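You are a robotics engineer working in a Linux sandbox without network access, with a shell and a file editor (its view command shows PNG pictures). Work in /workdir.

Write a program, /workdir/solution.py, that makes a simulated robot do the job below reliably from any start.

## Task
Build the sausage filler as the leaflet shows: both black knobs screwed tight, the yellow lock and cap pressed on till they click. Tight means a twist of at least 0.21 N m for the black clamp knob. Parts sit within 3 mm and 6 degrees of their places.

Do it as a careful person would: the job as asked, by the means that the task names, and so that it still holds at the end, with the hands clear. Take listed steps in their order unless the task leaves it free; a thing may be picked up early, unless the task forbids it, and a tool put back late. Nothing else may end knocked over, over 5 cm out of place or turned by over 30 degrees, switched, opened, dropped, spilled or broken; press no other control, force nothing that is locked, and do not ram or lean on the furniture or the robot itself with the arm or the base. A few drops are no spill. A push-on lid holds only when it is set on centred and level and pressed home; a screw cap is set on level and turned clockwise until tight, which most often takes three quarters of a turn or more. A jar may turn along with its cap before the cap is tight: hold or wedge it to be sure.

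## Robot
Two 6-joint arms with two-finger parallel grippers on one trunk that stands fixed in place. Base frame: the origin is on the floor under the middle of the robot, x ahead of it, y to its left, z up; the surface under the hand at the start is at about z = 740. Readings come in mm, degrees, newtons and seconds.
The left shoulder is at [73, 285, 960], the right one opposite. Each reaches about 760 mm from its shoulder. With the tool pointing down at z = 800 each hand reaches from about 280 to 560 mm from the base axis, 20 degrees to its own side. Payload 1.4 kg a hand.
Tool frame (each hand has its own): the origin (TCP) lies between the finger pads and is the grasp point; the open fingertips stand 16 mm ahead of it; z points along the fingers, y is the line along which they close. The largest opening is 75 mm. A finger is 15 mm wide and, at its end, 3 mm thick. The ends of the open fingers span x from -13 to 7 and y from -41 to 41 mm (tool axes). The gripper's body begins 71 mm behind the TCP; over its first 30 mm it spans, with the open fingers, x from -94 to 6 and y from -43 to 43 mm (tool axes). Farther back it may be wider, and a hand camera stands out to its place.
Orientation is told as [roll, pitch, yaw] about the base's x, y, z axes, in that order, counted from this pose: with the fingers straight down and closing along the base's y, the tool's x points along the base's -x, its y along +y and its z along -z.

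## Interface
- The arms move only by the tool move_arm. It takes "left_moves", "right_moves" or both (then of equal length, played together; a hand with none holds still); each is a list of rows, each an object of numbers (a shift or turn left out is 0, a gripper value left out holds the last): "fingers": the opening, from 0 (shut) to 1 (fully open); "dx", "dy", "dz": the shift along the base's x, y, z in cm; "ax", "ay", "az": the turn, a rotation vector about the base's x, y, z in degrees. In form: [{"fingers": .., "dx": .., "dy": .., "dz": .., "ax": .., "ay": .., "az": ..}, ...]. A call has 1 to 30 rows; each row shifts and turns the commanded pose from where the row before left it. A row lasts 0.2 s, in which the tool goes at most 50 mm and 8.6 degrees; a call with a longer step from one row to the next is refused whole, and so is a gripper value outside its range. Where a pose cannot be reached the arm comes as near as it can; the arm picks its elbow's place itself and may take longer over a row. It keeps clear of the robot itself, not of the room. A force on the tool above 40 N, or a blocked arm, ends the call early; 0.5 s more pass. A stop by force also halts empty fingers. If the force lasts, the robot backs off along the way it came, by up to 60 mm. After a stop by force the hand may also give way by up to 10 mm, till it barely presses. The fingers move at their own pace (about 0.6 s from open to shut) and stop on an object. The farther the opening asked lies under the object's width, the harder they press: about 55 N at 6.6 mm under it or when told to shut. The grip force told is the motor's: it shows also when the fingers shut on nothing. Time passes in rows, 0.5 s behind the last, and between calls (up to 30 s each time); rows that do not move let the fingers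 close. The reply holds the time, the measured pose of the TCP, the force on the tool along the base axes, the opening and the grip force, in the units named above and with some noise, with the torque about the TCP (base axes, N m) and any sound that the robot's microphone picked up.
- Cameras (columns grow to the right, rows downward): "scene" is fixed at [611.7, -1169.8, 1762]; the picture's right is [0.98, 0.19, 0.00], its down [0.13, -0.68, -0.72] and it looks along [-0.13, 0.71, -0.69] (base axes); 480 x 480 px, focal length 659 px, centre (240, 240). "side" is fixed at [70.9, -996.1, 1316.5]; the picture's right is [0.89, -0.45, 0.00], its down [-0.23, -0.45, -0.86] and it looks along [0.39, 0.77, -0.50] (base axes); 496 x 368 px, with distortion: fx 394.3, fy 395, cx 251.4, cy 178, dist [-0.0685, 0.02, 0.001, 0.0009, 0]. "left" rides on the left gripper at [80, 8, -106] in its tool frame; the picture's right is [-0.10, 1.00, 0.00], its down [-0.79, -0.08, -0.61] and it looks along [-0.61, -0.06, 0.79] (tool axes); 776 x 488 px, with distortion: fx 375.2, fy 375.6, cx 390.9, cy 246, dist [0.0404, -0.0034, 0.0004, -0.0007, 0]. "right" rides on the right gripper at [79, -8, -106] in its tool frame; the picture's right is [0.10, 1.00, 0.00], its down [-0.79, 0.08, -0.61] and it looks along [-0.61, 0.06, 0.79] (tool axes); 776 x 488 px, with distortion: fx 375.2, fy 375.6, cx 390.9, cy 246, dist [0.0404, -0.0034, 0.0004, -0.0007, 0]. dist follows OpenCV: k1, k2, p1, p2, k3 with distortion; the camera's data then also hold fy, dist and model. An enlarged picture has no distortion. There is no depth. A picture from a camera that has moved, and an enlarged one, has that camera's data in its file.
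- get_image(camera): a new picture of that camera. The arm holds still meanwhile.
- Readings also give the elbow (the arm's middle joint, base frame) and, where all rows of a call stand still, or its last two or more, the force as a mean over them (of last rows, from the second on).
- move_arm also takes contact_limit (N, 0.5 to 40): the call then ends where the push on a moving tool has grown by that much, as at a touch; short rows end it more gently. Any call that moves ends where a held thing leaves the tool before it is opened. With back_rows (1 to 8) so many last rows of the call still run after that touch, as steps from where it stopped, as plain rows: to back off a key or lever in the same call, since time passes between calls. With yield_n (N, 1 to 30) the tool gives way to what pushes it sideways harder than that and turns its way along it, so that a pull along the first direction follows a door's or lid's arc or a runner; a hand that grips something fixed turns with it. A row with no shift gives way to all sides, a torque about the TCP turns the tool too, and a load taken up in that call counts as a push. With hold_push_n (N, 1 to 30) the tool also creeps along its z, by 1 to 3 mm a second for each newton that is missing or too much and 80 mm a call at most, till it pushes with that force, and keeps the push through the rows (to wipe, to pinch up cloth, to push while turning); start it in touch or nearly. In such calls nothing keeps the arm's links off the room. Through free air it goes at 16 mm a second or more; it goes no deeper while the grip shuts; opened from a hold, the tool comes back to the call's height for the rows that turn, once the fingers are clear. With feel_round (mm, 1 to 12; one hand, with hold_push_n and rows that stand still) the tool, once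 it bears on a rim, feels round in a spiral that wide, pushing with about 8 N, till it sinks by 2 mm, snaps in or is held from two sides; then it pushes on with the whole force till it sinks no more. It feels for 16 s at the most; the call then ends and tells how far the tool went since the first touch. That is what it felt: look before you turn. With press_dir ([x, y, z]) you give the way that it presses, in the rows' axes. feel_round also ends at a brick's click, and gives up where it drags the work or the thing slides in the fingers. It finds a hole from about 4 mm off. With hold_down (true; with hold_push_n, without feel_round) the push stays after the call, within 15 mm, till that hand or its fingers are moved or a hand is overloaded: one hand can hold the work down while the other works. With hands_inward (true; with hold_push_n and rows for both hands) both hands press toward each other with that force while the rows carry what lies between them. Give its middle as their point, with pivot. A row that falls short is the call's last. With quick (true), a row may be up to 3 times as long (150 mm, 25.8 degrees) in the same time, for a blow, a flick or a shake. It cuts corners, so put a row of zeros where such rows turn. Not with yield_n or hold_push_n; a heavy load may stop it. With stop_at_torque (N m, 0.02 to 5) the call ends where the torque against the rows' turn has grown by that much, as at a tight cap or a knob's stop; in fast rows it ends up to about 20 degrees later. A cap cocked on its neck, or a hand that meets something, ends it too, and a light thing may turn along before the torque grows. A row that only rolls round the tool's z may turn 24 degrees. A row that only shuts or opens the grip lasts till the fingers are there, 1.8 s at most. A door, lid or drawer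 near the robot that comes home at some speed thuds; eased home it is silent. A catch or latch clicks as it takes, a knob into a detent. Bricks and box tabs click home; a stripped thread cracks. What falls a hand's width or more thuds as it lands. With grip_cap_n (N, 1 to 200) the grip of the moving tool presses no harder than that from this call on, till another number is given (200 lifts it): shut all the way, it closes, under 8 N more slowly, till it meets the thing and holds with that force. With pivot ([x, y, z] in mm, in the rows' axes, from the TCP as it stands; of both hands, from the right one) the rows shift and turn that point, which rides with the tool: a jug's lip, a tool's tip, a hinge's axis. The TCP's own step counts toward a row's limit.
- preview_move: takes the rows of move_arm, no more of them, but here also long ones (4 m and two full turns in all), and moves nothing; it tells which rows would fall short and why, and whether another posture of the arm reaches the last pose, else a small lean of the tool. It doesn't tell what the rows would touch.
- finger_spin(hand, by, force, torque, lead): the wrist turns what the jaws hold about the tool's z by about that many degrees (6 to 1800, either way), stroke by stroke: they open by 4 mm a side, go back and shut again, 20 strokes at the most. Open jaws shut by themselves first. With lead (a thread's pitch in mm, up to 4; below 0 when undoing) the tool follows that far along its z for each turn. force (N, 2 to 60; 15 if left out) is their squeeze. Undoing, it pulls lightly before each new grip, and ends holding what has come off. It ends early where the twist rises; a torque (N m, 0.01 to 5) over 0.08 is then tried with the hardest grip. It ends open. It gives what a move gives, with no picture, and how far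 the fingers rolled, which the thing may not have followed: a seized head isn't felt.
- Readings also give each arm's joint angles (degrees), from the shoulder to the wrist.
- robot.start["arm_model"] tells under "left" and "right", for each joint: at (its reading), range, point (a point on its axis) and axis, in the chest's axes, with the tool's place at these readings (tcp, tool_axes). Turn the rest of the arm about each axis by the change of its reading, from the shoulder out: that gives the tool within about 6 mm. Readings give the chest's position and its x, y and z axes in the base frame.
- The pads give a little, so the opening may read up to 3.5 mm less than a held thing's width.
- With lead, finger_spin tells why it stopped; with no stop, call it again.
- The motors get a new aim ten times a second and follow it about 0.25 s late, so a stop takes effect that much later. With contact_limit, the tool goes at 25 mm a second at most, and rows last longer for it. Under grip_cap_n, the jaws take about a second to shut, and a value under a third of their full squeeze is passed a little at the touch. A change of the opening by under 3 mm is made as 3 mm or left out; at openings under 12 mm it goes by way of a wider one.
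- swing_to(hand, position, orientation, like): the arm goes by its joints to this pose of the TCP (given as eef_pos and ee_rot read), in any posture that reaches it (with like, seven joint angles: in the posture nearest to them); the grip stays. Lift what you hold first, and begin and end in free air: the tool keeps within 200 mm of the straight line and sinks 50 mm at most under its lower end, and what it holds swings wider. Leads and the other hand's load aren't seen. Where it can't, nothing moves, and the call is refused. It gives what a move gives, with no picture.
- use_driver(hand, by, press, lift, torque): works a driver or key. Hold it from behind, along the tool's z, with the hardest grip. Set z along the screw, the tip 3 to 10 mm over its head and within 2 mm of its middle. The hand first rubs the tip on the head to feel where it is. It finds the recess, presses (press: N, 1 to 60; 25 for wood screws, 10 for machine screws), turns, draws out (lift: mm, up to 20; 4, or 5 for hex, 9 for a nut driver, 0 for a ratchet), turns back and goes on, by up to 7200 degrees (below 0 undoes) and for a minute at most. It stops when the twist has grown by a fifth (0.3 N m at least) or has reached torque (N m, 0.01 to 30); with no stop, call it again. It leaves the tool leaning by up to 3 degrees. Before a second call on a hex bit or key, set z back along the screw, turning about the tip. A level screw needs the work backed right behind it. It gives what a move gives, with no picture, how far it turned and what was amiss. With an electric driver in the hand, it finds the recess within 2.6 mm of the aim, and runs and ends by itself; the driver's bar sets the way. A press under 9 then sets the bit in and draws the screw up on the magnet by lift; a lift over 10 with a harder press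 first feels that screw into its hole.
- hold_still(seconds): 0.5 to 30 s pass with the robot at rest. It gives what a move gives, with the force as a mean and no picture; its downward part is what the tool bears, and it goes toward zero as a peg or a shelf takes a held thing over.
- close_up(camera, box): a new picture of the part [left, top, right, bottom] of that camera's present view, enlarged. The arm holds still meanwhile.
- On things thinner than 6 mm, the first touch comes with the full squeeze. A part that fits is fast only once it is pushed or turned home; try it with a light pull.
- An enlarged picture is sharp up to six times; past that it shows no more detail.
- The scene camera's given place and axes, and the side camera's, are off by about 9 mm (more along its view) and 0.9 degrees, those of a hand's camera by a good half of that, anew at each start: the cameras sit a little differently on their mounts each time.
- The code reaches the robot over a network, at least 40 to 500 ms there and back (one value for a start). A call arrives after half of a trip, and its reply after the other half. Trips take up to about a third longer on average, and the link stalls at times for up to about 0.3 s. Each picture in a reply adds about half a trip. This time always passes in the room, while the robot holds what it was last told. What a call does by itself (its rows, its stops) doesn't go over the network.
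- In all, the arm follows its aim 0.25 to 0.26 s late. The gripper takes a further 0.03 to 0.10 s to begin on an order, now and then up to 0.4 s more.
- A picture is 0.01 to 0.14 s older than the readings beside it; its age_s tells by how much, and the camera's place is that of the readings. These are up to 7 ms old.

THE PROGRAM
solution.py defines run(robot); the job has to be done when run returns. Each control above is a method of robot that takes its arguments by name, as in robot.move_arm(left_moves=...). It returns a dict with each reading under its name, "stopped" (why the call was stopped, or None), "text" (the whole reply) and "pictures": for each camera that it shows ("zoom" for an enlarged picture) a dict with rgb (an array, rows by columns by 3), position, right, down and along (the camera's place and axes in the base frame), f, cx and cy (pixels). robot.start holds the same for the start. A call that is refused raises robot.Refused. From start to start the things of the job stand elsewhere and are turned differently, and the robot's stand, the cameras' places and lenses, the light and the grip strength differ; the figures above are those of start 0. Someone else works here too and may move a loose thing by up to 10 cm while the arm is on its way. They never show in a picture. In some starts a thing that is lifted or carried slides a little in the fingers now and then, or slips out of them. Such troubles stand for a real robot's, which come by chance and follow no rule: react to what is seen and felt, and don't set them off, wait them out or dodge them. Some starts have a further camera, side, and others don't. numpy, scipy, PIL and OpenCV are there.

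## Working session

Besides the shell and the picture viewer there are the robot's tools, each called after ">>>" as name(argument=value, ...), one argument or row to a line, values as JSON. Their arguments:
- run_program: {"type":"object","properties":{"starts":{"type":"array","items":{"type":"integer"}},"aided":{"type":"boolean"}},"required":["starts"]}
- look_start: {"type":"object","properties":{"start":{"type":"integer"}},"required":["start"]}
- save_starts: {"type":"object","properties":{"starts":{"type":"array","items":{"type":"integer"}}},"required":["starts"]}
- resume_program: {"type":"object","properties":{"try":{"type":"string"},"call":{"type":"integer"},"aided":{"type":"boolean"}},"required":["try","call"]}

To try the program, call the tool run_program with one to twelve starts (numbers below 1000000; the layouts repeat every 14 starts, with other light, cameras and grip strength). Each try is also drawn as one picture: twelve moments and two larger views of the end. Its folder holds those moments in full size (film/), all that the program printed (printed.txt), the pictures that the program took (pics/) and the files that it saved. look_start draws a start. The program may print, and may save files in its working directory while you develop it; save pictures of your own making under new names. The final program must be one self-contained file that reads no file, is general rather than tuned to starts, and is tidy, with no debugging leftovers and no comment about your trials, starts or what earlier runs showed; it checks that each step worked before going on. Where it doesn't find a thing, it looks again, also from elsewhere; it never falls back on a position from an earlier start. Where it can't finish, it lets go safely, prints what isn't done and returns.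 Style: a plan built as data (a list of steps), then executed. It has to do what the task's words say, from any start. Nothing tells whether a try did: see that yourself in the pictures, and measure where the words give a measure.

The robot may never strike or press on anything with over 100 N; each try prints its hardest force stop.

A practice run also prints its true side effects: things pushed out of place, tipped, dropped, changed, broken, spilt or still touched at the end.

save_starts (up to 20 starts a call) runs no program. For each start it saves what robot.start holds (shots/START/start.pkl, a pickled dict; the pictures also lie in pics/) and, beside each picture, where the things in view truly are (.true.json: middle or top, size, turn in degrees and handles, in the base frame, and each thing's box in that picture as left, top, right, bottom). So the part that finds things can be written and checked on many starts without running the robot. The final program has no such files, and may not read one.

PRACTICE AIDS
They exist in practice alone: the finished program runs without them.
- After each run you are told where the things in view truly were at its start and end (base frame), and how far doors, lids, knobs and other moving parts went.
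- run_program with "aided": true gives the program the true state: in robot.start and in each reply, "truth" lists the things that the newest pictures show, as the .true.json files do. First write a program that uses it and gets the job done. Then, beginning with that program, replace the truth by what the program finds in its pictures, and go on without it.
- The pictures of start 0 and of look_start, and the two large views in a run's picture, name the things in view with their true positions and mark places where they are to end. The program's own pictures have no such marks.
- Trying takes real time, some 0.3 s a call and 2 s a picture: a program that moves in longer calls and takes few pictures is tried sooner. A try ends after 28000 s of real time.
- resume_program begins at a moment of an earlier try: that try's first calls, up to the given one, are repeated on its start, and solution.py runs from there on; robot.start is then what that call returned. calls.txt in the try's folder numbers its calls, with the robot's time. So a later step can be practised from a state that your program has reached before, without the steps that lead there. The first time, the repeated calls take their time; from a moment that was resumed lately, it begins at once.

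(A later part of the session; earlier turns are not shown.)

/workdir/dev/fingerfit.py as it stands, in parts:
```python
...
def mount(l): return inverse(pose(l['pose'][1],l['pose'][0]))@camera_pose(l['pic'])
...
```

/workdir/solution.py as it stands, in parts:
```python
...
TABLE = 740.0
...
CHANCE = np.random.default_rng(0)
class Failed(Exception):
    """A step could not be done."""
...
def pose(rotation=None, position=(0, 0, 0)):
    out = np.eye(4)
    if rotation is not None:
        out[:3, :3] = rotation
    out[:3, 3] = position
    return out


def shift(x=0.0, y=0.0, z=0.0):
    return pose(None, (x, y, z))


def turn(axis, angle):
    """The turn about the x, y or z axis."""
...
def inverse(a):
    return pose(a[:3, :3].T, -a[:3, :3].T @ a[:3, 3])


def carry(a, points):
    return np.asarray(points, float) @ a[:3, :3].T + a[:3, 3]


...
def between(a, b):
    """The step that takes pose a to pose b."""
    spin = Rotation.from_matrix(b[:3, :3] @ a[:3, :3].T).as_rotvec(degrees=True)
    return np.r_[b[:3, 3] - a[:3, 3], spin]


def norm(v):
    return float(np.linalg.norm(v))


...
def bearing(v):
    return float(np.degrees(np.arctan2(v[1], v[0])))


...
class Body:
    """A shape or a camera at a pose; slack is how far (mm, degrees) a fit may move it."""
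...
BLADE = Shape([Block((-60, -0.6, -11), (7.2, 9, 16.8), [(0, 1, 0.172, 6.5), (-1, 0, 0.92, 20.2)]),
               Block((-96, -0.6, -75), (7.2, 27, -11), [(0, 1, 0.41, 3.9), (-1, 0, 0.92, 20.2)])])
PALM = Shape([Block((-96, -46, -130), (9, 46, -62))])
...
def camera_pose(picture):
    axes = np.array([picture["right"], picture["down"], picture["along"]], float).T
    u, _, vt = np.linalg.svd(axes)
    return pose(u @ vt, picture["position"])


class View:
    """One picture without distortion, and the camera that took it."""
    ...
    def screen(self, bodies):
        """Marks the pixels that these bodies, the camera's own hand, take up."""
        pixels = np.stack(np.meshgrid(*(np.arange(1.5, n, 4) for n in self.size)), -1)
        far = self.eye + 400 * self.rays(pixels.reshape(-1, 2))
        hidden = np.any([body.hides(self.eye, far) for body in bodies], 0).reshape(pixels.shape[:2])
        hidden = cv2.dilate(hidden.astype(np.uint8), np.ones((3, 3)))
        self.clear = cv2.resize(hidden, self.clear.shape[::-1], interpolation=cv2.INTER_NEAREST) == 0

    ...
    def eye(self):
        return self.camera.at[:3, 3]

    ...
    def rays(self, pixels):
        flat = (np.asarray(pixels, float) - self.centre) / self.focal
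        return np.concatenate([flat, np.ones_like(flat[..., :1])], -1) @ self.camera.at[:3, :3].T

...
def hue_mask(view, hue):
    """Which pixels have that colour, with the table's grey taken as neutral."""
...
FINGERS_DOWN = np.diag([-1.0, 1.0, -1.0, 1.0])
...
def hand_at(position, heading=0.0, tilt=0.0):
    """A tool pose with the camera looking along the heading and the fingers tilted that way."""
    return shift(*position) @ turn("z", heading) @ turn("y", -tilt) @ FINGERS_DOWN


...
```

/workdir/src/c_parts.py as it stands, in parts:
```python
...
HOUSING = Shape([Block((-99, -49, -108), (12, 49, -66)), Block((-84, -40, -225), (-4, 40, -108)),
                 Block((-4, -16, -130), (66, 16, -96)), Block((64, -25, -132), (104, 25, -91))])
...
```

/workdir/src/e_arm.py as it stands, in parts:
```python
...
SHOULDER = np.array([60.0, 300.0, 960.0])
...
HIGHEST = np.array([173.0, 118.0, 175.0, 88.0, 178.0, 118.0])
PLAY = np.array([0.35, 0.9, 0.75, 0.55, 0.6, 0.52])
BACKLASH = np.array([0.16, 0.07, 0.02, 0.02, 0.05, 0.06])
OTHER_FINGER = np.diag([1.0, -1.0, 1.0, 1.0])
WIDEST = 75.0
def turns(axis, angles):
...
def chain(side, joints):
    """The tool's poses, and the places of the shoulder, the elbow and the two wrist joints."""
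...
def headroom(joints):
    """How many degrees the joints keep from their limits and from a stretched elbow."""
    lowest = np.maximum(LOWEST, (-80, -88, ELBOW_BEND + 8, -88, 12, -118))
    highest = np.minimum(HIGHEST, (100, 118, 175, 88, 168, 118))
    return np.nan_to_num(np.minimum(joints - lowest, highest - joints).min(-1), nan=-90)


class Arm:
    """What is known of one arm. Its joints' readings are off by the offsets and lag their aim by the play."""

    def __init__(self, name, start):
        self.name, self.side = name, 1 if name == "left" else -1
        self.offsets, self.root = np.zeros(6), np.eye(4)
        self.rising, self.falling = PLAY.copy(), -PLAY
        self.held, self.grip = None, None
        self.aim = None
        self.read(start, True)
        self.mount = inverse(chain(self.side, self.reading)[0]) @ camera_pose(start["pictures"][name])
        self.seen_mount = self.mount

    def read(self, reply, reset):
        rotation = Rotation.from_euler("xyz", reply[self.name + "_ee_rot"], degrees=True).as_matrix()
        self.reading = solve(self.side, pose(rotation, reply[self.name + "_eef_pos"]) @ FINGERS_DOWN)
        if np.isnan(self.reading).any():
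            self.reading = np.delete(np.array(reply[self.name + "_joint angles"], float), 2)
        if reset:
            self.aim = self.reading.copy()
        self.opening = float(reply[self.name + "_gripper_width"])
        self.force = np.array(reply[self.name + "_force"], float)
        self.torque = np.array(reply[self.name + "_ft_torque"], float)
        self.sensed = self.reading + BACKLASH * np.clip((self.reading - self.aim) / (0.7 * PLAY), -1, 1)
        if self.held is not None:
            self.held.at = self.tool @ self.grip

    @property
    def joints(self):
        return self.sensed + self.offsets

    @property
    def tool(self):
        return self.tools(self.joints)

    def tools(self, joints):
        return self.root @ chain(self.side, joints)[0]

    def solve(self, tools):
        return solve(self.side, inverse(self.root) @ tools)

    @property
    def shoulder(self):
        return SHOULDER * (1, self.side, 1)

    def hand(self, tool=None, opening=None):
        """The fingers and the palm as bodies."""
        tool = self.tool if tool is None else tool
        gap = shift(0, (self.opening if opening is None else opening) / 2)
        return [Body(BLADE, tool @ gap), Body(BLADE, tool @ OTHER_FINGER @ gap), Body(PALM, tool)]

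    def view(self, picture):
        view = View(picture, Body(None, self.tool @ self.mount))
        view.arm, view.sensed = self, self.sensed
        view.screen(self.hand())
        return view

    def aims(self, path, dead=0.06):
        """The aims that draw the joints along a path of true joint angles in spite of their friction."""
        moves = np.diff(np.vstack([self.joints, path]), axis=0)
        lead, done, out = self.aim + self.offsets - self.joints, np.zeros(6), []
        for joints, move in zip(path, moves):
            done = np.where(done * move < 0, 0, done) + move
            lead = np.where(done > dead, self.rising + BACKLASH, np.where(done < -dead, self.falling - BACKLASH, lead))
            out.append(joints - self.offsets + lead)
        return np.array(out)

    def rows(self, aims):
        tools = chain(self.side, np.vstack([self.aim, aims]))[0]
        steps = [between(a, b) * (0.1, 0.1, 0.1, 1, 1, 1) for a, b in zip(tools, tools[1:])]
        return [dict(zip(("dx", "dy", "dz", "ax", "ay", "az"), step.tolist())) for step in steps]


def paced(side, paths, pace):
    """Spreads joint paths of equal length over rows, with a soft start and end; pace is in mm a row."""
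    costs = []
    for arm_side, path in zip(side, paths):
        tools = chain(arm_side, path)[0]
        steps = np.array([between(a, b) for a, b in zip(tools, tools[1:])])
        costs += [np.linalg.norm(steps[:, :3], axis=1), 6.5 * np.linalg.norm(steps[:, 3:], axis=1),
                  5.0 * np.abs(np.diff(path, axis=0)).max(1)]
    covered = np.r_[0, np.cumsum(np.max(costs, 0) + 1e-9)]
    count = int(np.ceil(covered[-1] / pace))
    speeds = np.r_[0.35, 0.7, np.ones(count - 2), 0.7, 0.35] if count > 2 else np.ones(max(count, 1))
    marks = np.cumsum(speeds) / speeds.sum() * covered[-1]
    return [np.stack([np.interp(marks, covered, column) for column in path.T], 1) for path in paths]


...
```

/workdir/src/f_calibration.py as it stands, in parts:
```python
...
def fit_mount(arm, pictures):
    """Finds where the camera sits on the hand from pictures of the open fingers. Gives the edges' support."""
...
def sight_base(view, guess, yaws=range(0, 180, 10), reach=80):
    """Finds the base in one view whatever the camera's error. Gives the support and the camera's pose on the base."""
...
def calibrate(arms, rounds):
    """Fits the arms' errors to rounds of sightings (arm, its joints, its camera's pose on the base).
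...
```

```bash
cd /workdir && python3 - <<'EOF'
s=open('/workdir/src/e_arm.py').read()
s=s.replace("PLAY = np.array([0.35, 0.9, 0.75, 0.55, 0.6, 0.52])","PLAY = np.array([0.3, 1.0, 0.7, 0.62, 0.68, 0.52])\nSTIFFNESS = np.array([40.0, 45.0, 55.0, 10.0, 10.0, 9.0])")
a=s.index("class Arm:"); b=s.index("def paced")
s=s[:a]+'''class Arm:
    """What is known of one arm. Its joints' readings are off by the offsets and lag their aim by sag and play."""

    def __init__(self, name, start):
        self.name, self.side = name, 1 if name == "left" else -1
        self.shoulder = SHOULDER * (1, self.side, 1)
        self.offsets, self.root, self.sag = np.zeros(6), np.eye(4), np.zeros(6)
        self.held = self.grip = self.aim = None
        self.read(start, True)
        self.mount = self.seen_mount = inverse(chain(self.side, self.reading)[0]) @ camera_pose(start["pictures"][name])

    def read(self, reply, reset):
        rotation = Rotation.from_euler("xyz", reply[self.name + "_ee_rot"], degrees=True).as_matrix()
        self.reading = solve(self.side, pose(rotation, reply[self.name + "_eef_pos"]) @ FINGERS_DOWN)
        if np.isnan(self.reading).any():
            self.reading = np.delete(np.array(reply[self.name + "_joint angles"], float), 2)
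        if reset:
            self.aim = self.reading.copy()
        self.opening = float(reply[self.name + "_gripper_width"])
        self.force = np.array(reply[self.name + "_force"], float)
        self.torque = np.array(reply[self.name + "_ft_torque"], float)
        self.sensed = self.reading + BACKLASH * np.clip((self.reading - self.aim) / (0.7 * PLAY), -1, 1)
        if self.held is not None:
            self.held.at = self.tool @ self.grip

    @property
    def joints(self):
        return self.sensed + self.offsets

    @property
    def tool(self):
        return self.tools(self.joints)

    def tools(self, joints):
        return self.root @ chain(self.side, joints)[0]

    def solve(self, tools):
        return solve(self.side, inverse(self.root) @ tools)

    def posture(self, swing, radius, tilt, twist=0.0, height=990.0):
        """The joints for a hand in the arm's own plane, turned about its axis by the twist."""
        spot = self.shoulder * (1, 1, 0) + carry(turn("z", swing), (radius, 0, height))
        return solve(self.side, hand_at(spot, swing, tilt) @ turn("z", -twist))

    def hand(self):
        """The fingers and the palm as bodies."""
        tool, gap = self.tool, shift(0, self.opening / 2)
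        return [Body(BLADE, tool @ gap), Body(BLADE, tool @ OTHER_FINGER @ gap), Body(PALM, tool)]

    def view(self, picture):
        view = View(picture, Body(None, self.tool @ self.mount))
        view.screen(self.hand())
        return view

    def rates(self, joints, point):
        """How a point given in the tool's axes moves with each joint, in mm a degree."""
        moved = self.tools(np.asarray(joints)[..., None, :] + np.vstack([np.zeros(6), 0.01 * np.eye(6)]))
        places = moved[..., :3, :3] @ point + moved[..., :3, 3]
        return (places[..., 1:, :] - places[..., :1, :]) / 0.01

    def give(self, joints, force, point=(0, 0, 0)):
        """How far the aim must lie beyond the joints for the tool to push with that force."""
        torques = (self.rates(joints, np.array(point, float)) @ np.asarray(force, float)[..., None])[..., 0]
        return torques * np.degrees(1) ** 2 / 1000 / STIFFNESS

    def aims(self, path):
        """The aims that draw the joints along a path of true joint angles in spite of their friction."""
        moves = np.diff(np.vstack([self.joints, path]), axis=0)
        lead, done, out = self.aim + self.offsets - self.joints, np.zeros(6), []
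        for joints, move in zip(path, moves):
            done = np.where(done * move < 0, 0, done) + move
            lead = np.where(np.abs(done) > 0.08, self.sag + np.sign(done) * (PLAY + BACKLASH), lead)
            out.append(joints - self.offsets + lead)
        self.driven = np.sign(done) * (np.abs(done) > 0.08)
        return np.array(out)

    def learn(self):
        """Takes what the joints that were just driven through free air fell short by as their sag."""
        self.sag += 0.7 * np.abs(self.driven) * (self.aim - self.reading - self.sag - self.driven * PLAY)

    def rows(self, aims):
        """The rows that lead through these aims, split where a step would be too long."""
        rows, tools = [], chain(self.side, np.vstack([self.aim, aims]))[0]
        for a, b in zip(tools, tools[1:]):
            step = between(a, b) * (0.1, 0.1, 0.1, 1, 1, 1)
            count = int(max(norm(step[:3]) / 4.9, norm(step[3:]) / 8.5)) + 1
            rows += [dict(zip(("dx", "dy", "dz", "ax", "ay", "az"), (step / count).tolist()))] * count
        return rows


'''+s[b:]
open('/workdir/src/e_arm.py','w').write(s)
EOF
cat > src/i_rig.py <<'EOF'


# ---------------------------------------------------------------- the robot's controls

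class Rig:
    """The robot with both arms, driven by joint paths."""

    def __init__(self, robot):
        self.robot = robot
        self.arms = [Arm(name, robot.start) for name in ("left", "right")]
        self.heard = ""

    def other(self, arm):
        return self.arms[arm is self.arms[0]]

    def call(self, control, moving, **arguments):
        """Runs a control and takes in its readings. Tells whether it ran to its end."""
        reply = getattr(self.robot, control)(**arguments)
        ended = not reply["stopped"] and "commanded pose is now" not in reply["text"]
        for arm in self.arms:
            arm.read(reply, arm in moving and not (ended and control == "move_arm"))
        self.heard = reply["text"]
        return ended

    def send(self, aims, rest=0, **options):
        """Leads arms through their aims together and lets them rest for some rows."""
        rows = {arm: arm.rows(path) for arm, path in aims.items()}
        count = max(map(len, rows.values())) + rest
        for arm, path in aims.items():
            rows[arm] += [{}] * (count - len(rows[arm]))
            arm.aim = path[-1]
        return all(self.call("move_arm", aims, **{arm.name + "_moves": rows[arm][k:k + 30] for arm in aims}, **options)
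                   for k in range(0, count, 30))

    def follow(self, paths, pace=35.0, rest=0, free=True, **options):
        """Leads arms along joint paths; free tells that they touch nothing."""
        spread = paced([arm.side for arm in paths], list(paths.values()), pace)
        ended = self.send({arm: arm.aims(path) for arm, path in zip(paths, spread)}, rest, **options)
        for arm in paths if ended and free else ():
            arm.learn()
        return ended

    def swing(self, goals, rest=0):
        """Leads arms together straight to these joint angles."""
        return self.follow({arm: np.linspace(arm.joints, goal, 40) for arm, goal in goals.items()}, rest=rest)

    def fingers(self, arm, gap, **options):
        row = {"fingers": float(np.clip(gap / WIDEST, 0, 1))}
        return self.call("move_arm", [arm], **{arm.name + "_moves": [row]}, **options)

    def picture(self, arm, points=None):
        """A picture of the hand's camera, enlarged as far as it still holds these points."""
        zoom = 1.0
        if points is not None:
            local = carry(inverse(arm.tool @ arm.mount), points)
            wide = self.robot.start["pictures"][arm.name]
            size = np.array(wide["rgb"].shape[1::-1], float)
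            pixels = (local[:, :2] / np.maximum(local[:, 2:], 20) * wide["f"] + (wide["cx"], wide["cy"])).clip(0, size)
            zoom = min(5.0, (size / (np.ptp(pixels, axis=0) + 30)).min())
        if zoom < 1.25:
            return self.robot.get_image(camera=arm.name)["pictures"][arm.name]
        half = size / zoom / 2
        middle = ((pixels.min(0) + pixels.max(0)) / 2).clip(half, size - half)
        return self.robot.close_up(camera=arm.name, box=np.r_[middle - half, middle + half].tolist())["pictures"]["zoom"]

    def look(self, arm, points=None):
        return arm.view(self.picture(arm, points))
EOF
cat > src/j_survey.py <<'EOF'


# ---------------------------------------------------------------- the first look round

SURVEY = ((35, 220, 0, -45), (35, 400, 7, 45), (10, 440, 12, 45), (0, 330, 4, 0), (-10, 440, 12, -45),
          (-35, 400, 7, -45), (-35, 220, 0, 45))
CLEAR_HEIGHT = 972.0


def around(point, size):
    return np.asarray(point) + size * np.array(list(itertools.product((-1, 1), repeat=3)))


def vantages(arm, point, nearest, farthest, count=2500):
    """Postures from which the hand's camera has the point in view, clear of the fingers."""
    turned = (turns(2, CHANCE.uniform(-110, 110, count)) @ turns(1, CHANCE.uniform(-25, 45, count))
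              @ FINGERS_DOWN[:3, :3] @ turns(0, CHANCE.uniform(-25, 25, count)))
    ray = arm.mount[:3, :3] @ (0, -0.29, 0.96)
    tools = np.tile(np.eye(4), (count, 1, 1))
    tools[:, :3, :3] = turned
    tools[:, :3, 3] = point - turned @ arm.mount[:3, 3] - CHANCE.uniform(nearest, farthest, (count, 1)) * (turned @ ray)
    joints = arm.solve(tools)
    return joints[(headroom(joints) > 10) & (tools[:, 0, 3] > 240) & (tools[:, 1, 3] * arm.side > -90)]


def stays_high(arm, goal):
    tools = arm.tools(np.linspace(arm.joints, goal, 9))
    lowest = (tools[:, 2:3, :3] @ hand_corners(arm.opening).T + tools[:, 2:3, 3:]).min((1, 2))
    return lowest[-1] > CLEAR_HEIGHT and lowest.min() > min(CLEAR_HEIGHT - 15, lowest[0] - 1)


def rest_posture(arm):
    return arm.posture(45 * arm.side, 230, 0, -30 * arm.side, 1000)


def measure_cameras(rig):
    """Finds where each camera sits on its hand, and shuts the fingers out of its way."""
    pictures = {arm: [] for arm in rig.arms}
    for posture in ((0, 230, -3, 0), (10, 300, 2, 0), SURVEY[0]):
        rig.swing({arm: arm.posture(*posture) for arm in rig.arms}, rest=1)
        for arm in rig.arms:
            pictures[arm].append(rig.picture(arm))
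    for arm in rig.arms:
        fit_mount(arm, pictures[arm])
        rig.fingers(arm, 0)


def sweep(rig, offset=0.0):
    """Pictures of the whole table, each with its arm and that arm's readings."""
    shots = []
    for swing, *posture in SURVEY:
        rig.swing({arm: arm.posture(swing + offset, *posture) for arm in rig.arms}, rest=1)
        shots += [(arm, arm.sensed, rig.picture(arm)) for arm in rig.arms]
    rig.swing({arm: rest_posture(arm) for arm in rig.arms})
    return shots


def view_of(shot):
    arm, sensed, picture = shot
    then = copy.copy(arm)
    then.sensed, then.opening = sensed, 0.0
    return then.view(picture)


def spot_base(shots):
    """Roughly where the base stands: the largest red patch that turns out to have its shape."""
    patches = []
    for k, shot in enumerate(shots):
        view = view_of(shot)
        _, _, stats, middles = cv2.connectedComponentsWithStats(hue_mask(view, "red").astype(np.uint8))
        for area, ray in zip(stats[1:, cv2.CC_STAT_AREA], view.rays(middles[1:])):
            depth = (TABLE + 35 - view.eye[2]) / min(ray[2], -1e-6)
            if depth < 700 and area * (depth / view.focal[0]) ** 2 > 6000:
                patches.append((area * depth, k, (view.eye + depth * ray)[:2]))
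    for _, k, spot in sorted(patches, key=lambda patch: -patch[0])[:8]:
        view = view_of(shots[k])
        support, camera = sight_base(view, spot)
        if support > 0.62:
            return (view.camera.at @ inverse(camera))[:2, 3]
    return None


def calibrate_on_base(rig, spot):
    """Looks at the base from many postures to learn the arms' errors. Gives the base's pose."""
    middle, sightings = np.r_[spot, TABLE + 50], []
    for arm in rig.arms:
        choices, used, good = vantages(arm, middle, 280, 600), [arm.joints], 0
        for _ in range(8):
            novelty = np.min([np.linalg.norm((choices - q) * (1, 1, 0.5, 1, 1.5, 0.7), axis=1) for q in used], 0)
            goal = next((choices[k] for k in np.argsort(-novelty) if stays_high(arm, choices[k])), None)
            if goal is None or good == 4:
                break
            used.append(goal)
            rig.swing({arm: goal}, rest=1)
            support, camera = sight_base(rig.look(arm, around(middle, 85)), spot)
            if support > 0.74:
                sightings.append((arm, arm.sensed, camera))
                good += 1
        if good < 2:
            raise Failed(f"the {arm.name} hand's camera cannot make out the base")
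        rig.swing({arm: arm.posture(0, 280, 8, 0, 1020)})
        rig.swing({arm: rest_posture(arm)})
    return calibrate(rig.arms, [sightings])[0]
EOF
cat > src/h_planning.py <<'EOF'


# ---------------------------------------------------------------- keeping clear

def hand_corners(opening, tips=True):
    """The outermost points of the hand in the tool's axes."""
    finger = [(7, 27, -54), (-96, 27, -54), (-96, 0, -54)] + [(x, 3, 16) for x in (6.2, -4.8) if tips]
    finger = np.array(finger, float) + (0, opening / 2, 0)
    housing = [corner for s in HOUSING.solids for corner in itertools.product(*zip(s.low, s.high))]
    return np.vstack([finger, finger * (1, -1, 1), housing])
EOF
cat > dev/e11.py <<'EOF'
import pickle, time
def run(robot):
    t0=time.process_time(); rig=Rig(robot); measure_cameras(rig); shots=sweep(rig); spot=spot_base(shots); print(spot,time.process_time()-t0)
    base=None
    try: base=calibrate_on_base(rig,spot); print((base@shift(0,-5))[:2,3].round(1),round(bearing(base[:,0]),1),time.process_time()-t0)
    finally: pickle.dump(dict(arms=[vars(a) for a in rig.arms],shots=[(a.name,q,p) for a,q,p in shots],base=base),open('survey.pkl','wb'))
EOF
cat src/[a-j]_*.py dev/e11.py > solution.py; python3 -c "
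import ast;ast.parse(open('solution.py').read())"
```

```text
(no output)
```

>>> run_program(
  starts=[0,1,2,3,4,5,6],
)

```text
start 0: the program ran to its end; ended at 101 s after 55 calls; force stops 0; side effects: none; picture: runs/016_start0/film.png
truly, at the start (base frame, mm): sausage filler base middle [525.0, -126.0, 841.0], turned -24.0 degrees; filling nozzle middle [523.0, 26.0, 753.0], turned -100.0 degrees; blue sealing ring middle [420.0, 264.0, 756.0], turned -80.0 degrees; filler barrel middle [641.0, 125.0, 795.0], turned 160.0 degrees; piston middle [631.0, 299.0, 829.0], turned 65.0 degrees; red bridge middle [580.0, -393.0, 761.0], turned -79.0 degrees; nylon washer middle [453.0, -368.0, 742.0], turned 61.0 degrees; nylon washer middle [318.0, -423.0, 742.0], turned 117.0 degrees; hand wheel middle [402.0, -561.0, 747.0], turned 2.0 degrees; yellow nozzle lock middle [297.0, -84.0, 746.0], turned 175.0 degrees; black clamp knob middle [373.0, -207.0, 748.0], turned 1.0 degrees; black clamp knob middle [638.0, -260.0, 748.0], turned -173.0 degrees; yellow spindle cap middle [344.0, -153.0, 748.0], turned -119.0 degrees; washer rest middle [390.0, -290.0, 747.0], turned -90.0 degrees; nozzle rest middle [430.0, 70.0, 748.0], turned -90.0 degrees; lock rest middle [390.0, 160.0, 746.0], turned -90.0 degrees
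truly, at the end (base frame, mm): sausage filler base middle [525.0, -126.0, 841.0], turned -24.0 degrees; filling nozzle middle [523.0, 26.0, 753.0], turned -100.0 degrees; blue sealing ring middle [420.0, 264.0, 756.0], turned -80.0 degrees; filler barrel middle [641.0, 125.0, 795.0], turned 160.0 degrees; piston middle [631.0, 299.0, 829.0], turned 65.0 degrees; red bridge middle [580.0, -393.0, 761.0], turned -79.0 degrees; nylon washer middle [453.0, -368.0, 742.0], turned 61.0 degrees; nylon washer middle [318.0, -423.0, 742.0], turned 117.0 degrees; hand wheel middle [402.0, -561.0, 747.0], turned 2.0 degrees; yellow nozzle lock middle [297.0, -84.0, 746.0], turned 175.0 degrees; black clamp knob middle [373.0, -207.0, 748.0], turned 1.0 degrees; black clamp knob middle [638.0, -260.0, 748.0], turned -173.0 degrees; yellow spindle cap middle [344.0, -153.0, 748.0], turned -119.0 degrees; washer rest middle [390.0, -290.0, 747.0], turned -90.0 degrees; seal board middle [420.0, 264.0, 747.0], turned -80.0 degrees; lock rest middle [390.0, 160.0, 746.0], turned -90.0 degrees
[ 523.64069225 -121.30902124] 1.978607196
[ 527.3 -128.1] -23.5 5.706595645

start 1: the program ran to its end; ended at 95 s after 54 calls; force stops 0; side effects: none; picture: runs/016_start1/film.png
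truly, at the start (base frame, mm): sausage filler base middle [628.0, 18.0, 841.0], turned 117.0 degrees; filling nozzle middle [362.0, 250.0, 753.0], turned -151.0 degrees; blue sealing ring middle [472.0, 436.0, 756.0], turned -92.0 degrees; filler barrel middle [711.0, 269.0, 795.0], turned -87.0 degrees; piston middle [603.0, 468.0, 829.0], turned 171.0 degrees; red bridge middle [690.0, -201.0, 761.0], turned -94.0 degrees; nylon washer middle [390.0, -120.0, 742.0], turned 51.0 degrees; nylon washer middle [349.0, -279.0, 742.0], turned -119.0 degrees; hand wheel middle [462.0, -336.0, 747.0], turned -156.0 degrees; yellow nozzle lock middle [385.0, 143.0, 746.0], turned 2.0 degrees; black clamp knob middle [409.0, -39.0, 748.0], turned -16.0 degrees; black clamp knob middle [517.0, -130.0, 748.0], turned 10.0 degrees; yellow spindle cap middle [524.0, -224.0, 748.0], turned -111.0 degrees; washer rest middle [440.0, -140.0, 747.0], turned -90.0 degrees; nozzle rest middle [480.0, 220.0, 748.0], turned -90.0 degrees; lock rest middle [440.0, 310.0, 746.0], turned -90.0 degrees
truly, at the end (base frame, mm): sausage filler base middle [628.0, 18.0, 841.0], turned 117.0 degrees; filling nozzle middle [362.0, 250.0, 753.0], turned -151.0 degrees; blue sealing ring middle [472.0, 436.0, 756.0], turned -92.0 degrees; filler barrel middle [711.0, 269.0, 795.0], turned -87.0 degrees; piston middle [603.0, 468.0, 829.0], turned 171.0 degrees; red bridge middle [690.0, -201.0, 761.0], turned -94.0 degrees; nylon washer middle [390.0, -120.0, 742.0], turned 51.0 degrees; nylon washer middle [349.0, -279.0, 742.0], turned -119.0 degrees; hand wheel middle [462.0, -336.0, 747.0], turned -156.0 degrees; yellow nozzle lock middle [385.0, 143.0, 746.0], turned 2.0 degrees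; black clamp knob middle [409.0, -39.0, 748.0], turned -16.0 degrees; black clamp knob middle [517.0, -130.0, 748.0], turned 10.0 degrees; yellow spindle cap middle [524.0, -224.0, 748.0], turned -111.0 degrees; seal board middle [472.0, 436.0, 747.0], turned -92.0 degrees; lock rest middle [440.0, 310.0, 746.0], turned -90.0 degrees; nozzle rest middle [480.0, 220.0, 748.0], turned -90.0 degrees
[613.02233101  27.43806286] 2.017545761
[630.3  19.9] 117.3 5.165927824000001

start 2: the program ran to its end; ended at 100 s after 55 calls; force stops 0; side effects: none; picture: runs/016_start2/film.png
truly, at the start (base frame, mm): sausage filler base middle [399.0, -200.0, 841.0], turned 6.0 degrees; filling nozzle middle [223.0, -71.0, 753.0], turned -180.0 degrees; blue sealing ring middle [434.0, 220.0, 756.0], turned -61.0 degrees; filler barrel middle [675.0, -46.0, 795.0], turned 122.0 degrees; piston middle [571.0, 132.0, 829.0], turned 86.0 degrees; red bridge middle [438.0, -487.0, 761.0], turned -120.0 degrees; nylon washer middle [456.0, -364.0, 742.0], turned -70.0 degrees; nylon washer middle [222.0, -260.0, 742.0], turned -176.0 degrees; hand wheel middle [297.0, -608.0, 747.0], turned 117.0 degrees; yellow nozzle lock middle [379.0, 97.0, 746.0], turned 86.0 degrees; black clamp knob middle [209.0, -207.0, 748.0], turned -174.0 degrees; black clamp knob middle [561.0, -263.0, 748.0], turned -161.0 degrees; yellow spindle cap middle [526.0, -366.0, 748.0], turned -60.0 degrees; lock rest middle [290.0, 60.0, 746.0], turned -90.0 degrees; nozzle rest middle [330.0, -30.0, 748.0], turned -90.0 degrees; washer rest middle [290.0, -390.0, 747.0], turned -90.0 degrees
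truly, at the end (base frame, mm): sausage filler base middle [399.0, -200.0, 841.0], turned 6.0 degrees; filling nozzle middle [223.0, -71.0, 753.0], turned -180.0 degrees; blue sealing ring middle [434.0, 220.0, 756.0], turned -61.0 degrees; filler barrel middle [675.0, -46.0, 795.0], turned 122.0 degrees; piston middle [571.0, 132.0, 829.0], turned 86.0 degrees; red bridge middle [438.0, -487.0, 761.0], turned -120.0 degrees; nylon washer middle [456.0, -364.0, 742.0], turned -70.0 degrees; nylon washer middle [222.0, -260.0, 742.0], turned -176.0 degrees; hand wheel middle [297.0, -608.0, 747.0], turned 117.0 degrees; yellow nozzle lock middle [379.0, 97.0, 746.0], turned 86.0 degrees; black clamp knob middle [209.0, -207.0, 748.0], turned -174.0 degrees; black clamp knob middle [561.0, -263.0, 748.0], turned -161.0 degrees; yellow spindle cap middle [526.0, -366.0, 748.0], turned -60.0 degrees; washer rest middle [290.0, -390.0, 747.0], turned -90.0 degrees; bridge rest middle [438.0, -487.0, 748.0], turned -120.0 degrees; seal board middle [434.0, 220.0, 747.0], turned -61.0 degrees
[ 419.31737   -180.9776274] 2.356553034
[ 398.4 -200.3] 5.4 5.383024529999999

start 3: the program ran to its end; ended at 125 s after 57 calls; force stops 0; side effects: none; picture: runs/016_start3/film.png
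truly, at the start (base frame, mm): sausage filler base middle [385.0, -169.0, 841.0], turned -104.0 degrees; filling nozzle middle [314.0, 267.0, 753.0], turned -23.0 degrees; blue sealing ring middle [416.0, 243.0, 756.0], turned -92.0 degrees; filler barrel middle [506.0, 56.0, 795.0], turned -116.0 degrees; piston middle [601.0, -206.0, 829.0], turned -39.0 degrees; red bridge middle [531.0, -411.0, 761.0], turned -95.0 degrees; nylon washer middle [261.0, -321.0, 742.0], turned -47.0 degrees; nylon washer middle [352.0, -494.0, 742.0], turned -95.0 degrees; hand wheel middle [475.0, -564.0, 747.0], turned 86.0 degrees; yellow nozzle lock middle [644.0, 170.0, 746.0], turned -9.0 degrees; black clamp knob middle [257.0, -181.0, 748.0], turned -107.0 degrees; black clamp knob middle [636.0, -338.0, 748.0], turned -21.0 degrees; yellow spindle cap middle [355.0, -419.0, 748.0], turned 120.0 degrees; lock rest middle [340.0, 110.0, 746.0], turned -90.0 degrees; nozzle rest middle [380.0, 20.0, 748.0], turned -90.0 degrees; washer rest middle [340.0, -340.0, 747.0], turned -90.0 degrees
truly, at the end (base frame, mm): sausage filler base middle [385.0, -169.0, 841.0], turned -104.0 degrees; filling nozzle middle [314.0, 267.0, 753.0], turned -23.0 degrees; blue sealing ring middle [416.0, 243.0, 756.0], turned -92.0 degrees; filler barrel middle [506.0, 56.0, 795.0], turned -116.0 degrees; piston middle [601.0, -206.0, 829.0], turned -39.0 degrees; red bridge middle [531.0, -411.0, 761.0], turned -95.0 degrees; nylon washer middle [261.0, -321.0, 742.0], turned -47.0 degrees; nylon washer middle [352.0, -494.0, 742.0], turned -95.0 degrees; hand wheel middle [475.0, -564.0, 747.0], turned 86.0 degrees; yellow nozzle lock middle [644.0, 170.0, 746.0], turned -9.0 degrees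; black clamp knob middle [257.0, -181.0, 748.0], turned -107.0 degrees; black clamp knob middle [636.0, -338.0, 748.0], turned -21.0 degrees; yellow spindle cap middle [355.0, -419.0, 748.0], turned 120.0 degrees; washer rest middle [340.0, -340.0, 747.0], turned -90.0 degrees; seal board middle [416.0, 243.0, 747.0], turned -92.0 degrees; bridge rest middle [531.0, -411.0, 748.0], turned -95.0 degrees
[ 390.7724442 -160.8697598] 2.224303992
[ 386.2 -170.1] -104.6 5.205736862

start 4: the program ran to its end; ended at 100 s after 54 calls; force stops 0; side effects: none; picture: runs/016_start4/film.png
truly, at the start (base frame, mm): sausage filler base middle [633.0, 46.0, 841.0], turned -81.0 degrees; filling nozzle middle [372.0, 139.0, 753.0], turned 28.0 degrees; blue sealing ring middle [429.0, 407.0, 756.0], turned -89.0 degrees; filler barrel middle [629.0, 332.0, 795.0], turned 14.0 degrees; piston middle [695.0, 490.0, 829.0], turned 23.0 degrees; red bridge middle [631.0, -174.0, 761.0], turned -72.0 degrees; nylon washer middle [369.0, -46.0, 742.0], turned -31.0 degrees; nylon washer middle [420.0, 37.0, 742.0], turned -162.0 degrees; hand wheel middle [414.0, -331.0, 747.0], turned 141.0 degrees; yellow nozzle lock middle [480.0, 20.0, 746.0], turned 71.0 degrees; black clamp knob middle [465.0, 103.0, 748.0], turned 175.0 degrees; black clamp knob middle [501.0, -204.0, 748.0], turned 2.0 degrees; yellow spindle cap middle [422.0, -45.0, 748.0], turned -37.0 degrees; lock rest middle [440.0, 310.0, 746.0], turned -90.0 degrees; nozzle rest middle [480.0, 220.0, 748.0], turned -90.0 degrees; seal board middle [429.0, 407.0, 747.0], turned -89.0 degrees
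truly, at the end (base frame, mm): sausage filler base middle [633.0, 46.0, 841.0], turned -81.0 degrees; filling nozzle middle [372.0, 139.0, 753.0], turned 28.0 degrees; blue sealing ring middle [429.0, 407.0, 756.0], turned -89.0 degrees; filler barrel middle [629.0, 332.0, 795.0], turned 14.0 degrees; piston middle [695.0, 490.0, 829.0], turned 23.0 degrees; red bridge middle [631.0, -174.0, 761.0], turned -72.0 degrees; nylon washer middle [369.0, -46.0, 742.0], turned -31.0 degrees; nylon washer middle [420.0, 37.0, 742.0], turned -162.0 degrees; hand wheel middle [414.0, -331.0, 747.0], turned 141.0 degrees; yellow nozzle lock middle [480.0, 20.0, 746.0], turned 71.0 degrees; black clamp knob middle [465.0, 103.0, 748.0], turned 175.0 degrees; black clamp knob middle [501.0, -204.0, 748.0], turned 2.0 degrees; yellow spindle cap middle [422.0, -45.0, 748.0], turned -37.0 degrees; seal board middle [429.0, 407.0, 747.0], turned -89.0 degrees; lock rest middle [440.0, 310.0, 746.0], turned -90.0 degrees; nozzle rest middle [480.0, 220.0, 748.0], turned -90.0 degrees
[644.48880455  33.12438114] 1.728136476
[635.4  45.4] -81.0 4.509036512

start 5: the program ran to its end; ended at 92 s after 54 calls; force stops 0; side effects: none; picture: runs/016_start5/film.png
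truly, at the start (base frame, mm): sausage filler base middle [538.0, 209.0, 841.0], turned -137.0 degrees; filling nozzle middle [397.0, 20.0, 753.0], turned 82.0 degrees; blue sealing ring middle [246.0, 312.0, 756.0], turned -47.0 degrees; filler barrel middle [454.0, 382.0, 795.0], turned -108.0 degrees; piston middle [277.0, 468.0, 829.0], turned -9.0 degrees; red bridge middle [605.0, -39.0, 761.0], turned -23.0 degrees; nylon washer middle [464.0, -83.0, 742.0], turned -53.0 degrees; nylon washer middle [654.0, -292.0, 751.0], turned -75.0 degrees; hand wheel middle [612.0, -270.0, 747.0], turned -62.0 degrees; yellow nozzle lock middle [348.0, -65.0, 746.0], turned -178.0 degrees; black clamp knob middle [229.0, 74.0, 748.0], turned -92.0 degrees; black clamp knob middle [473.0, 84.0, 748.0], turned -107.0 degrees; yellow spindle cap middle [707.0, 66.0, 748.0], turned 44.0 degrees; nozzle rest middle [325.0, 141.0, 748.0], turned -45.0 degrees; lock rest middle [233.0, 177.0, 746.0], turned -45.0 degrees; seal board middle [246.0, 312.0, 747.0], turned -47.0 degrees
truly, at the end (base frame, mm): sausage filler base middle [538.0, 209.0, 841.0], turned -137.0 degrees; filling nozzle middle [397.0, 20.0, 753.0], turned 82.0 degrees; blue sealing ring middle [246.0, 312.0, 756.0], turned -47.0 degrees; filler barrel middle [454.0, 382.0, 795.0], turned -108.0 degrees; piston middle [277.0, 468.0, 829.0], turned -9.0 degrees; red bridge middle [605.0, -39.0, 761.0], turned -23.0 degrees; nylon washer middle [464.0, -83.0, 742.0], turned -53.0 degrees; nylon washer middle [654.0, -292.0, 751.0], turned -75.0 degrees; hand wheel middle [612.0, -270.0, 747.0], turned -62.0 degrees; yellow nozzle lock middle [348.0, -65.0, 746.0], turned -178.0 degrees; black clamp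 knob middle [229.0, 74.0, 748.0], turned -92.0 degrees; black clamp knob middle [473.0, 84.0, 748.0], turned -107.0 degrees; yellow spindle cap middle [707.0, 66.0, 748.0], turned 44.0 degrees; seal board middle [246.0, 312.0, 747.0], turned -47.0 degrees; lock rest middle [233.0, 177.0, 746.0], turned -45.0 degrees; nozzle rest middle [325.0, 141.0, 748.0], turned -45.0 degrees
[539.47543406 200.90992855] 1.518938716
[539.8 211. ] -136.5 5.431649739

start 6: the program ran to its end; ended at 112 s after 59 calls; force stops 0; side effects: none; picture: runs/016_start6/film.png
truly, at the start (base frame, mm): sausage filler base middle [577.0, -36.0, 841.0], turned 105.0 degrees; filling nozzle middle [304.0, -78.0, 753.0], turned 175.0 degrees; blue sealing ring middle [344.0, 358.0, 756.0], turned -107.0 degrees; filler barrel middle [586.0, 172.0, 795.0], turned -57.0 degrees; piston middle [529.0, 322.0, 829.0], turned -133.0 degrees; red bridge middle [572.0, -250.0, 761.0], turned -103.0 degrees; nylon washer middle [320.0, 13.0, 746.0], turned 7.0 degrees; nylon washer middle [440.0, -92.0, 742.0], turned -21.0 degrees; hand wheel middle [369.0, -391.0, 747.0], turned -180.0 degrees; yellow nozzle lock middle [423.0, 220.0, 746.0], turned -128.0 degrees; black clamp knob middle [478.0, -283.0, 748.0], turned 123.0 degrees; black clamp knob middle [417.0, -40.0, 748.0], turned -69.0 degrees; yellow spindle cap middle [515.0, -463.0, 748.0], turned -138.0 degrees; washer rest middle [340.0, -240.0, 747.0], turned -90.0 degrees; nozzle rest middle [329.0, 45.0, 748.0], turned -107.0 degrees; lock rest middle [340.0, 210.0, 746.0], turned -90.0 degrees
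truly, at the end (base frame, mm): sausage filler base middle [577.0, -36.0, 841.0], turned 105.0 degrees; filling nozzle middle [304.0, -78.0, 753.0], turned 175.0 degrees; blue sealing ring middle [344.0, 358.0, 756.0], turned -107.0 degrees; filler barrel middle [586.0, 172.0, 795.0], turned -57.0 degrees; piston middle [529.0, 322.0, 829.0], turned -133.0 degrees; red bridge middle [572.0, -250.0, 761.0], turned -103.0 degrees; nylon washer middle [320.0, 13.0, 746.0], turned 7.0 degrees; nylon washer middle [440.0, -92.0, 742.0], turned -21.0 degrees; hand wheel middle [369.0, -391.0, 747.0], turned -180.0 degrees; yellow nozzle lock middle [423.0, 220.0, 746.0], turned -128.0 degrees; black clamp knob middle [478.0, -283.0, 748.0], turned 123.0 degrees; black clamp knob middle [417.0, -40.0, 748.0], turned -69.0 degrees; yellow spindle cap middle [515.0, -463.0, 748.0], turned -138.0 degrees; seal board middle [344.0, 358.0, 747.0], turned -107.0 degrees; washer rest middle [340.0, -240.0, 747.0], turned -90.0 degrees; lock rest middle [340.0, 210.0, 746.0], turned -90.0 degrees
[578.07834052 -17.22820263] 2.405236952
[581.  -37.3] 104.7 8.865219265
```

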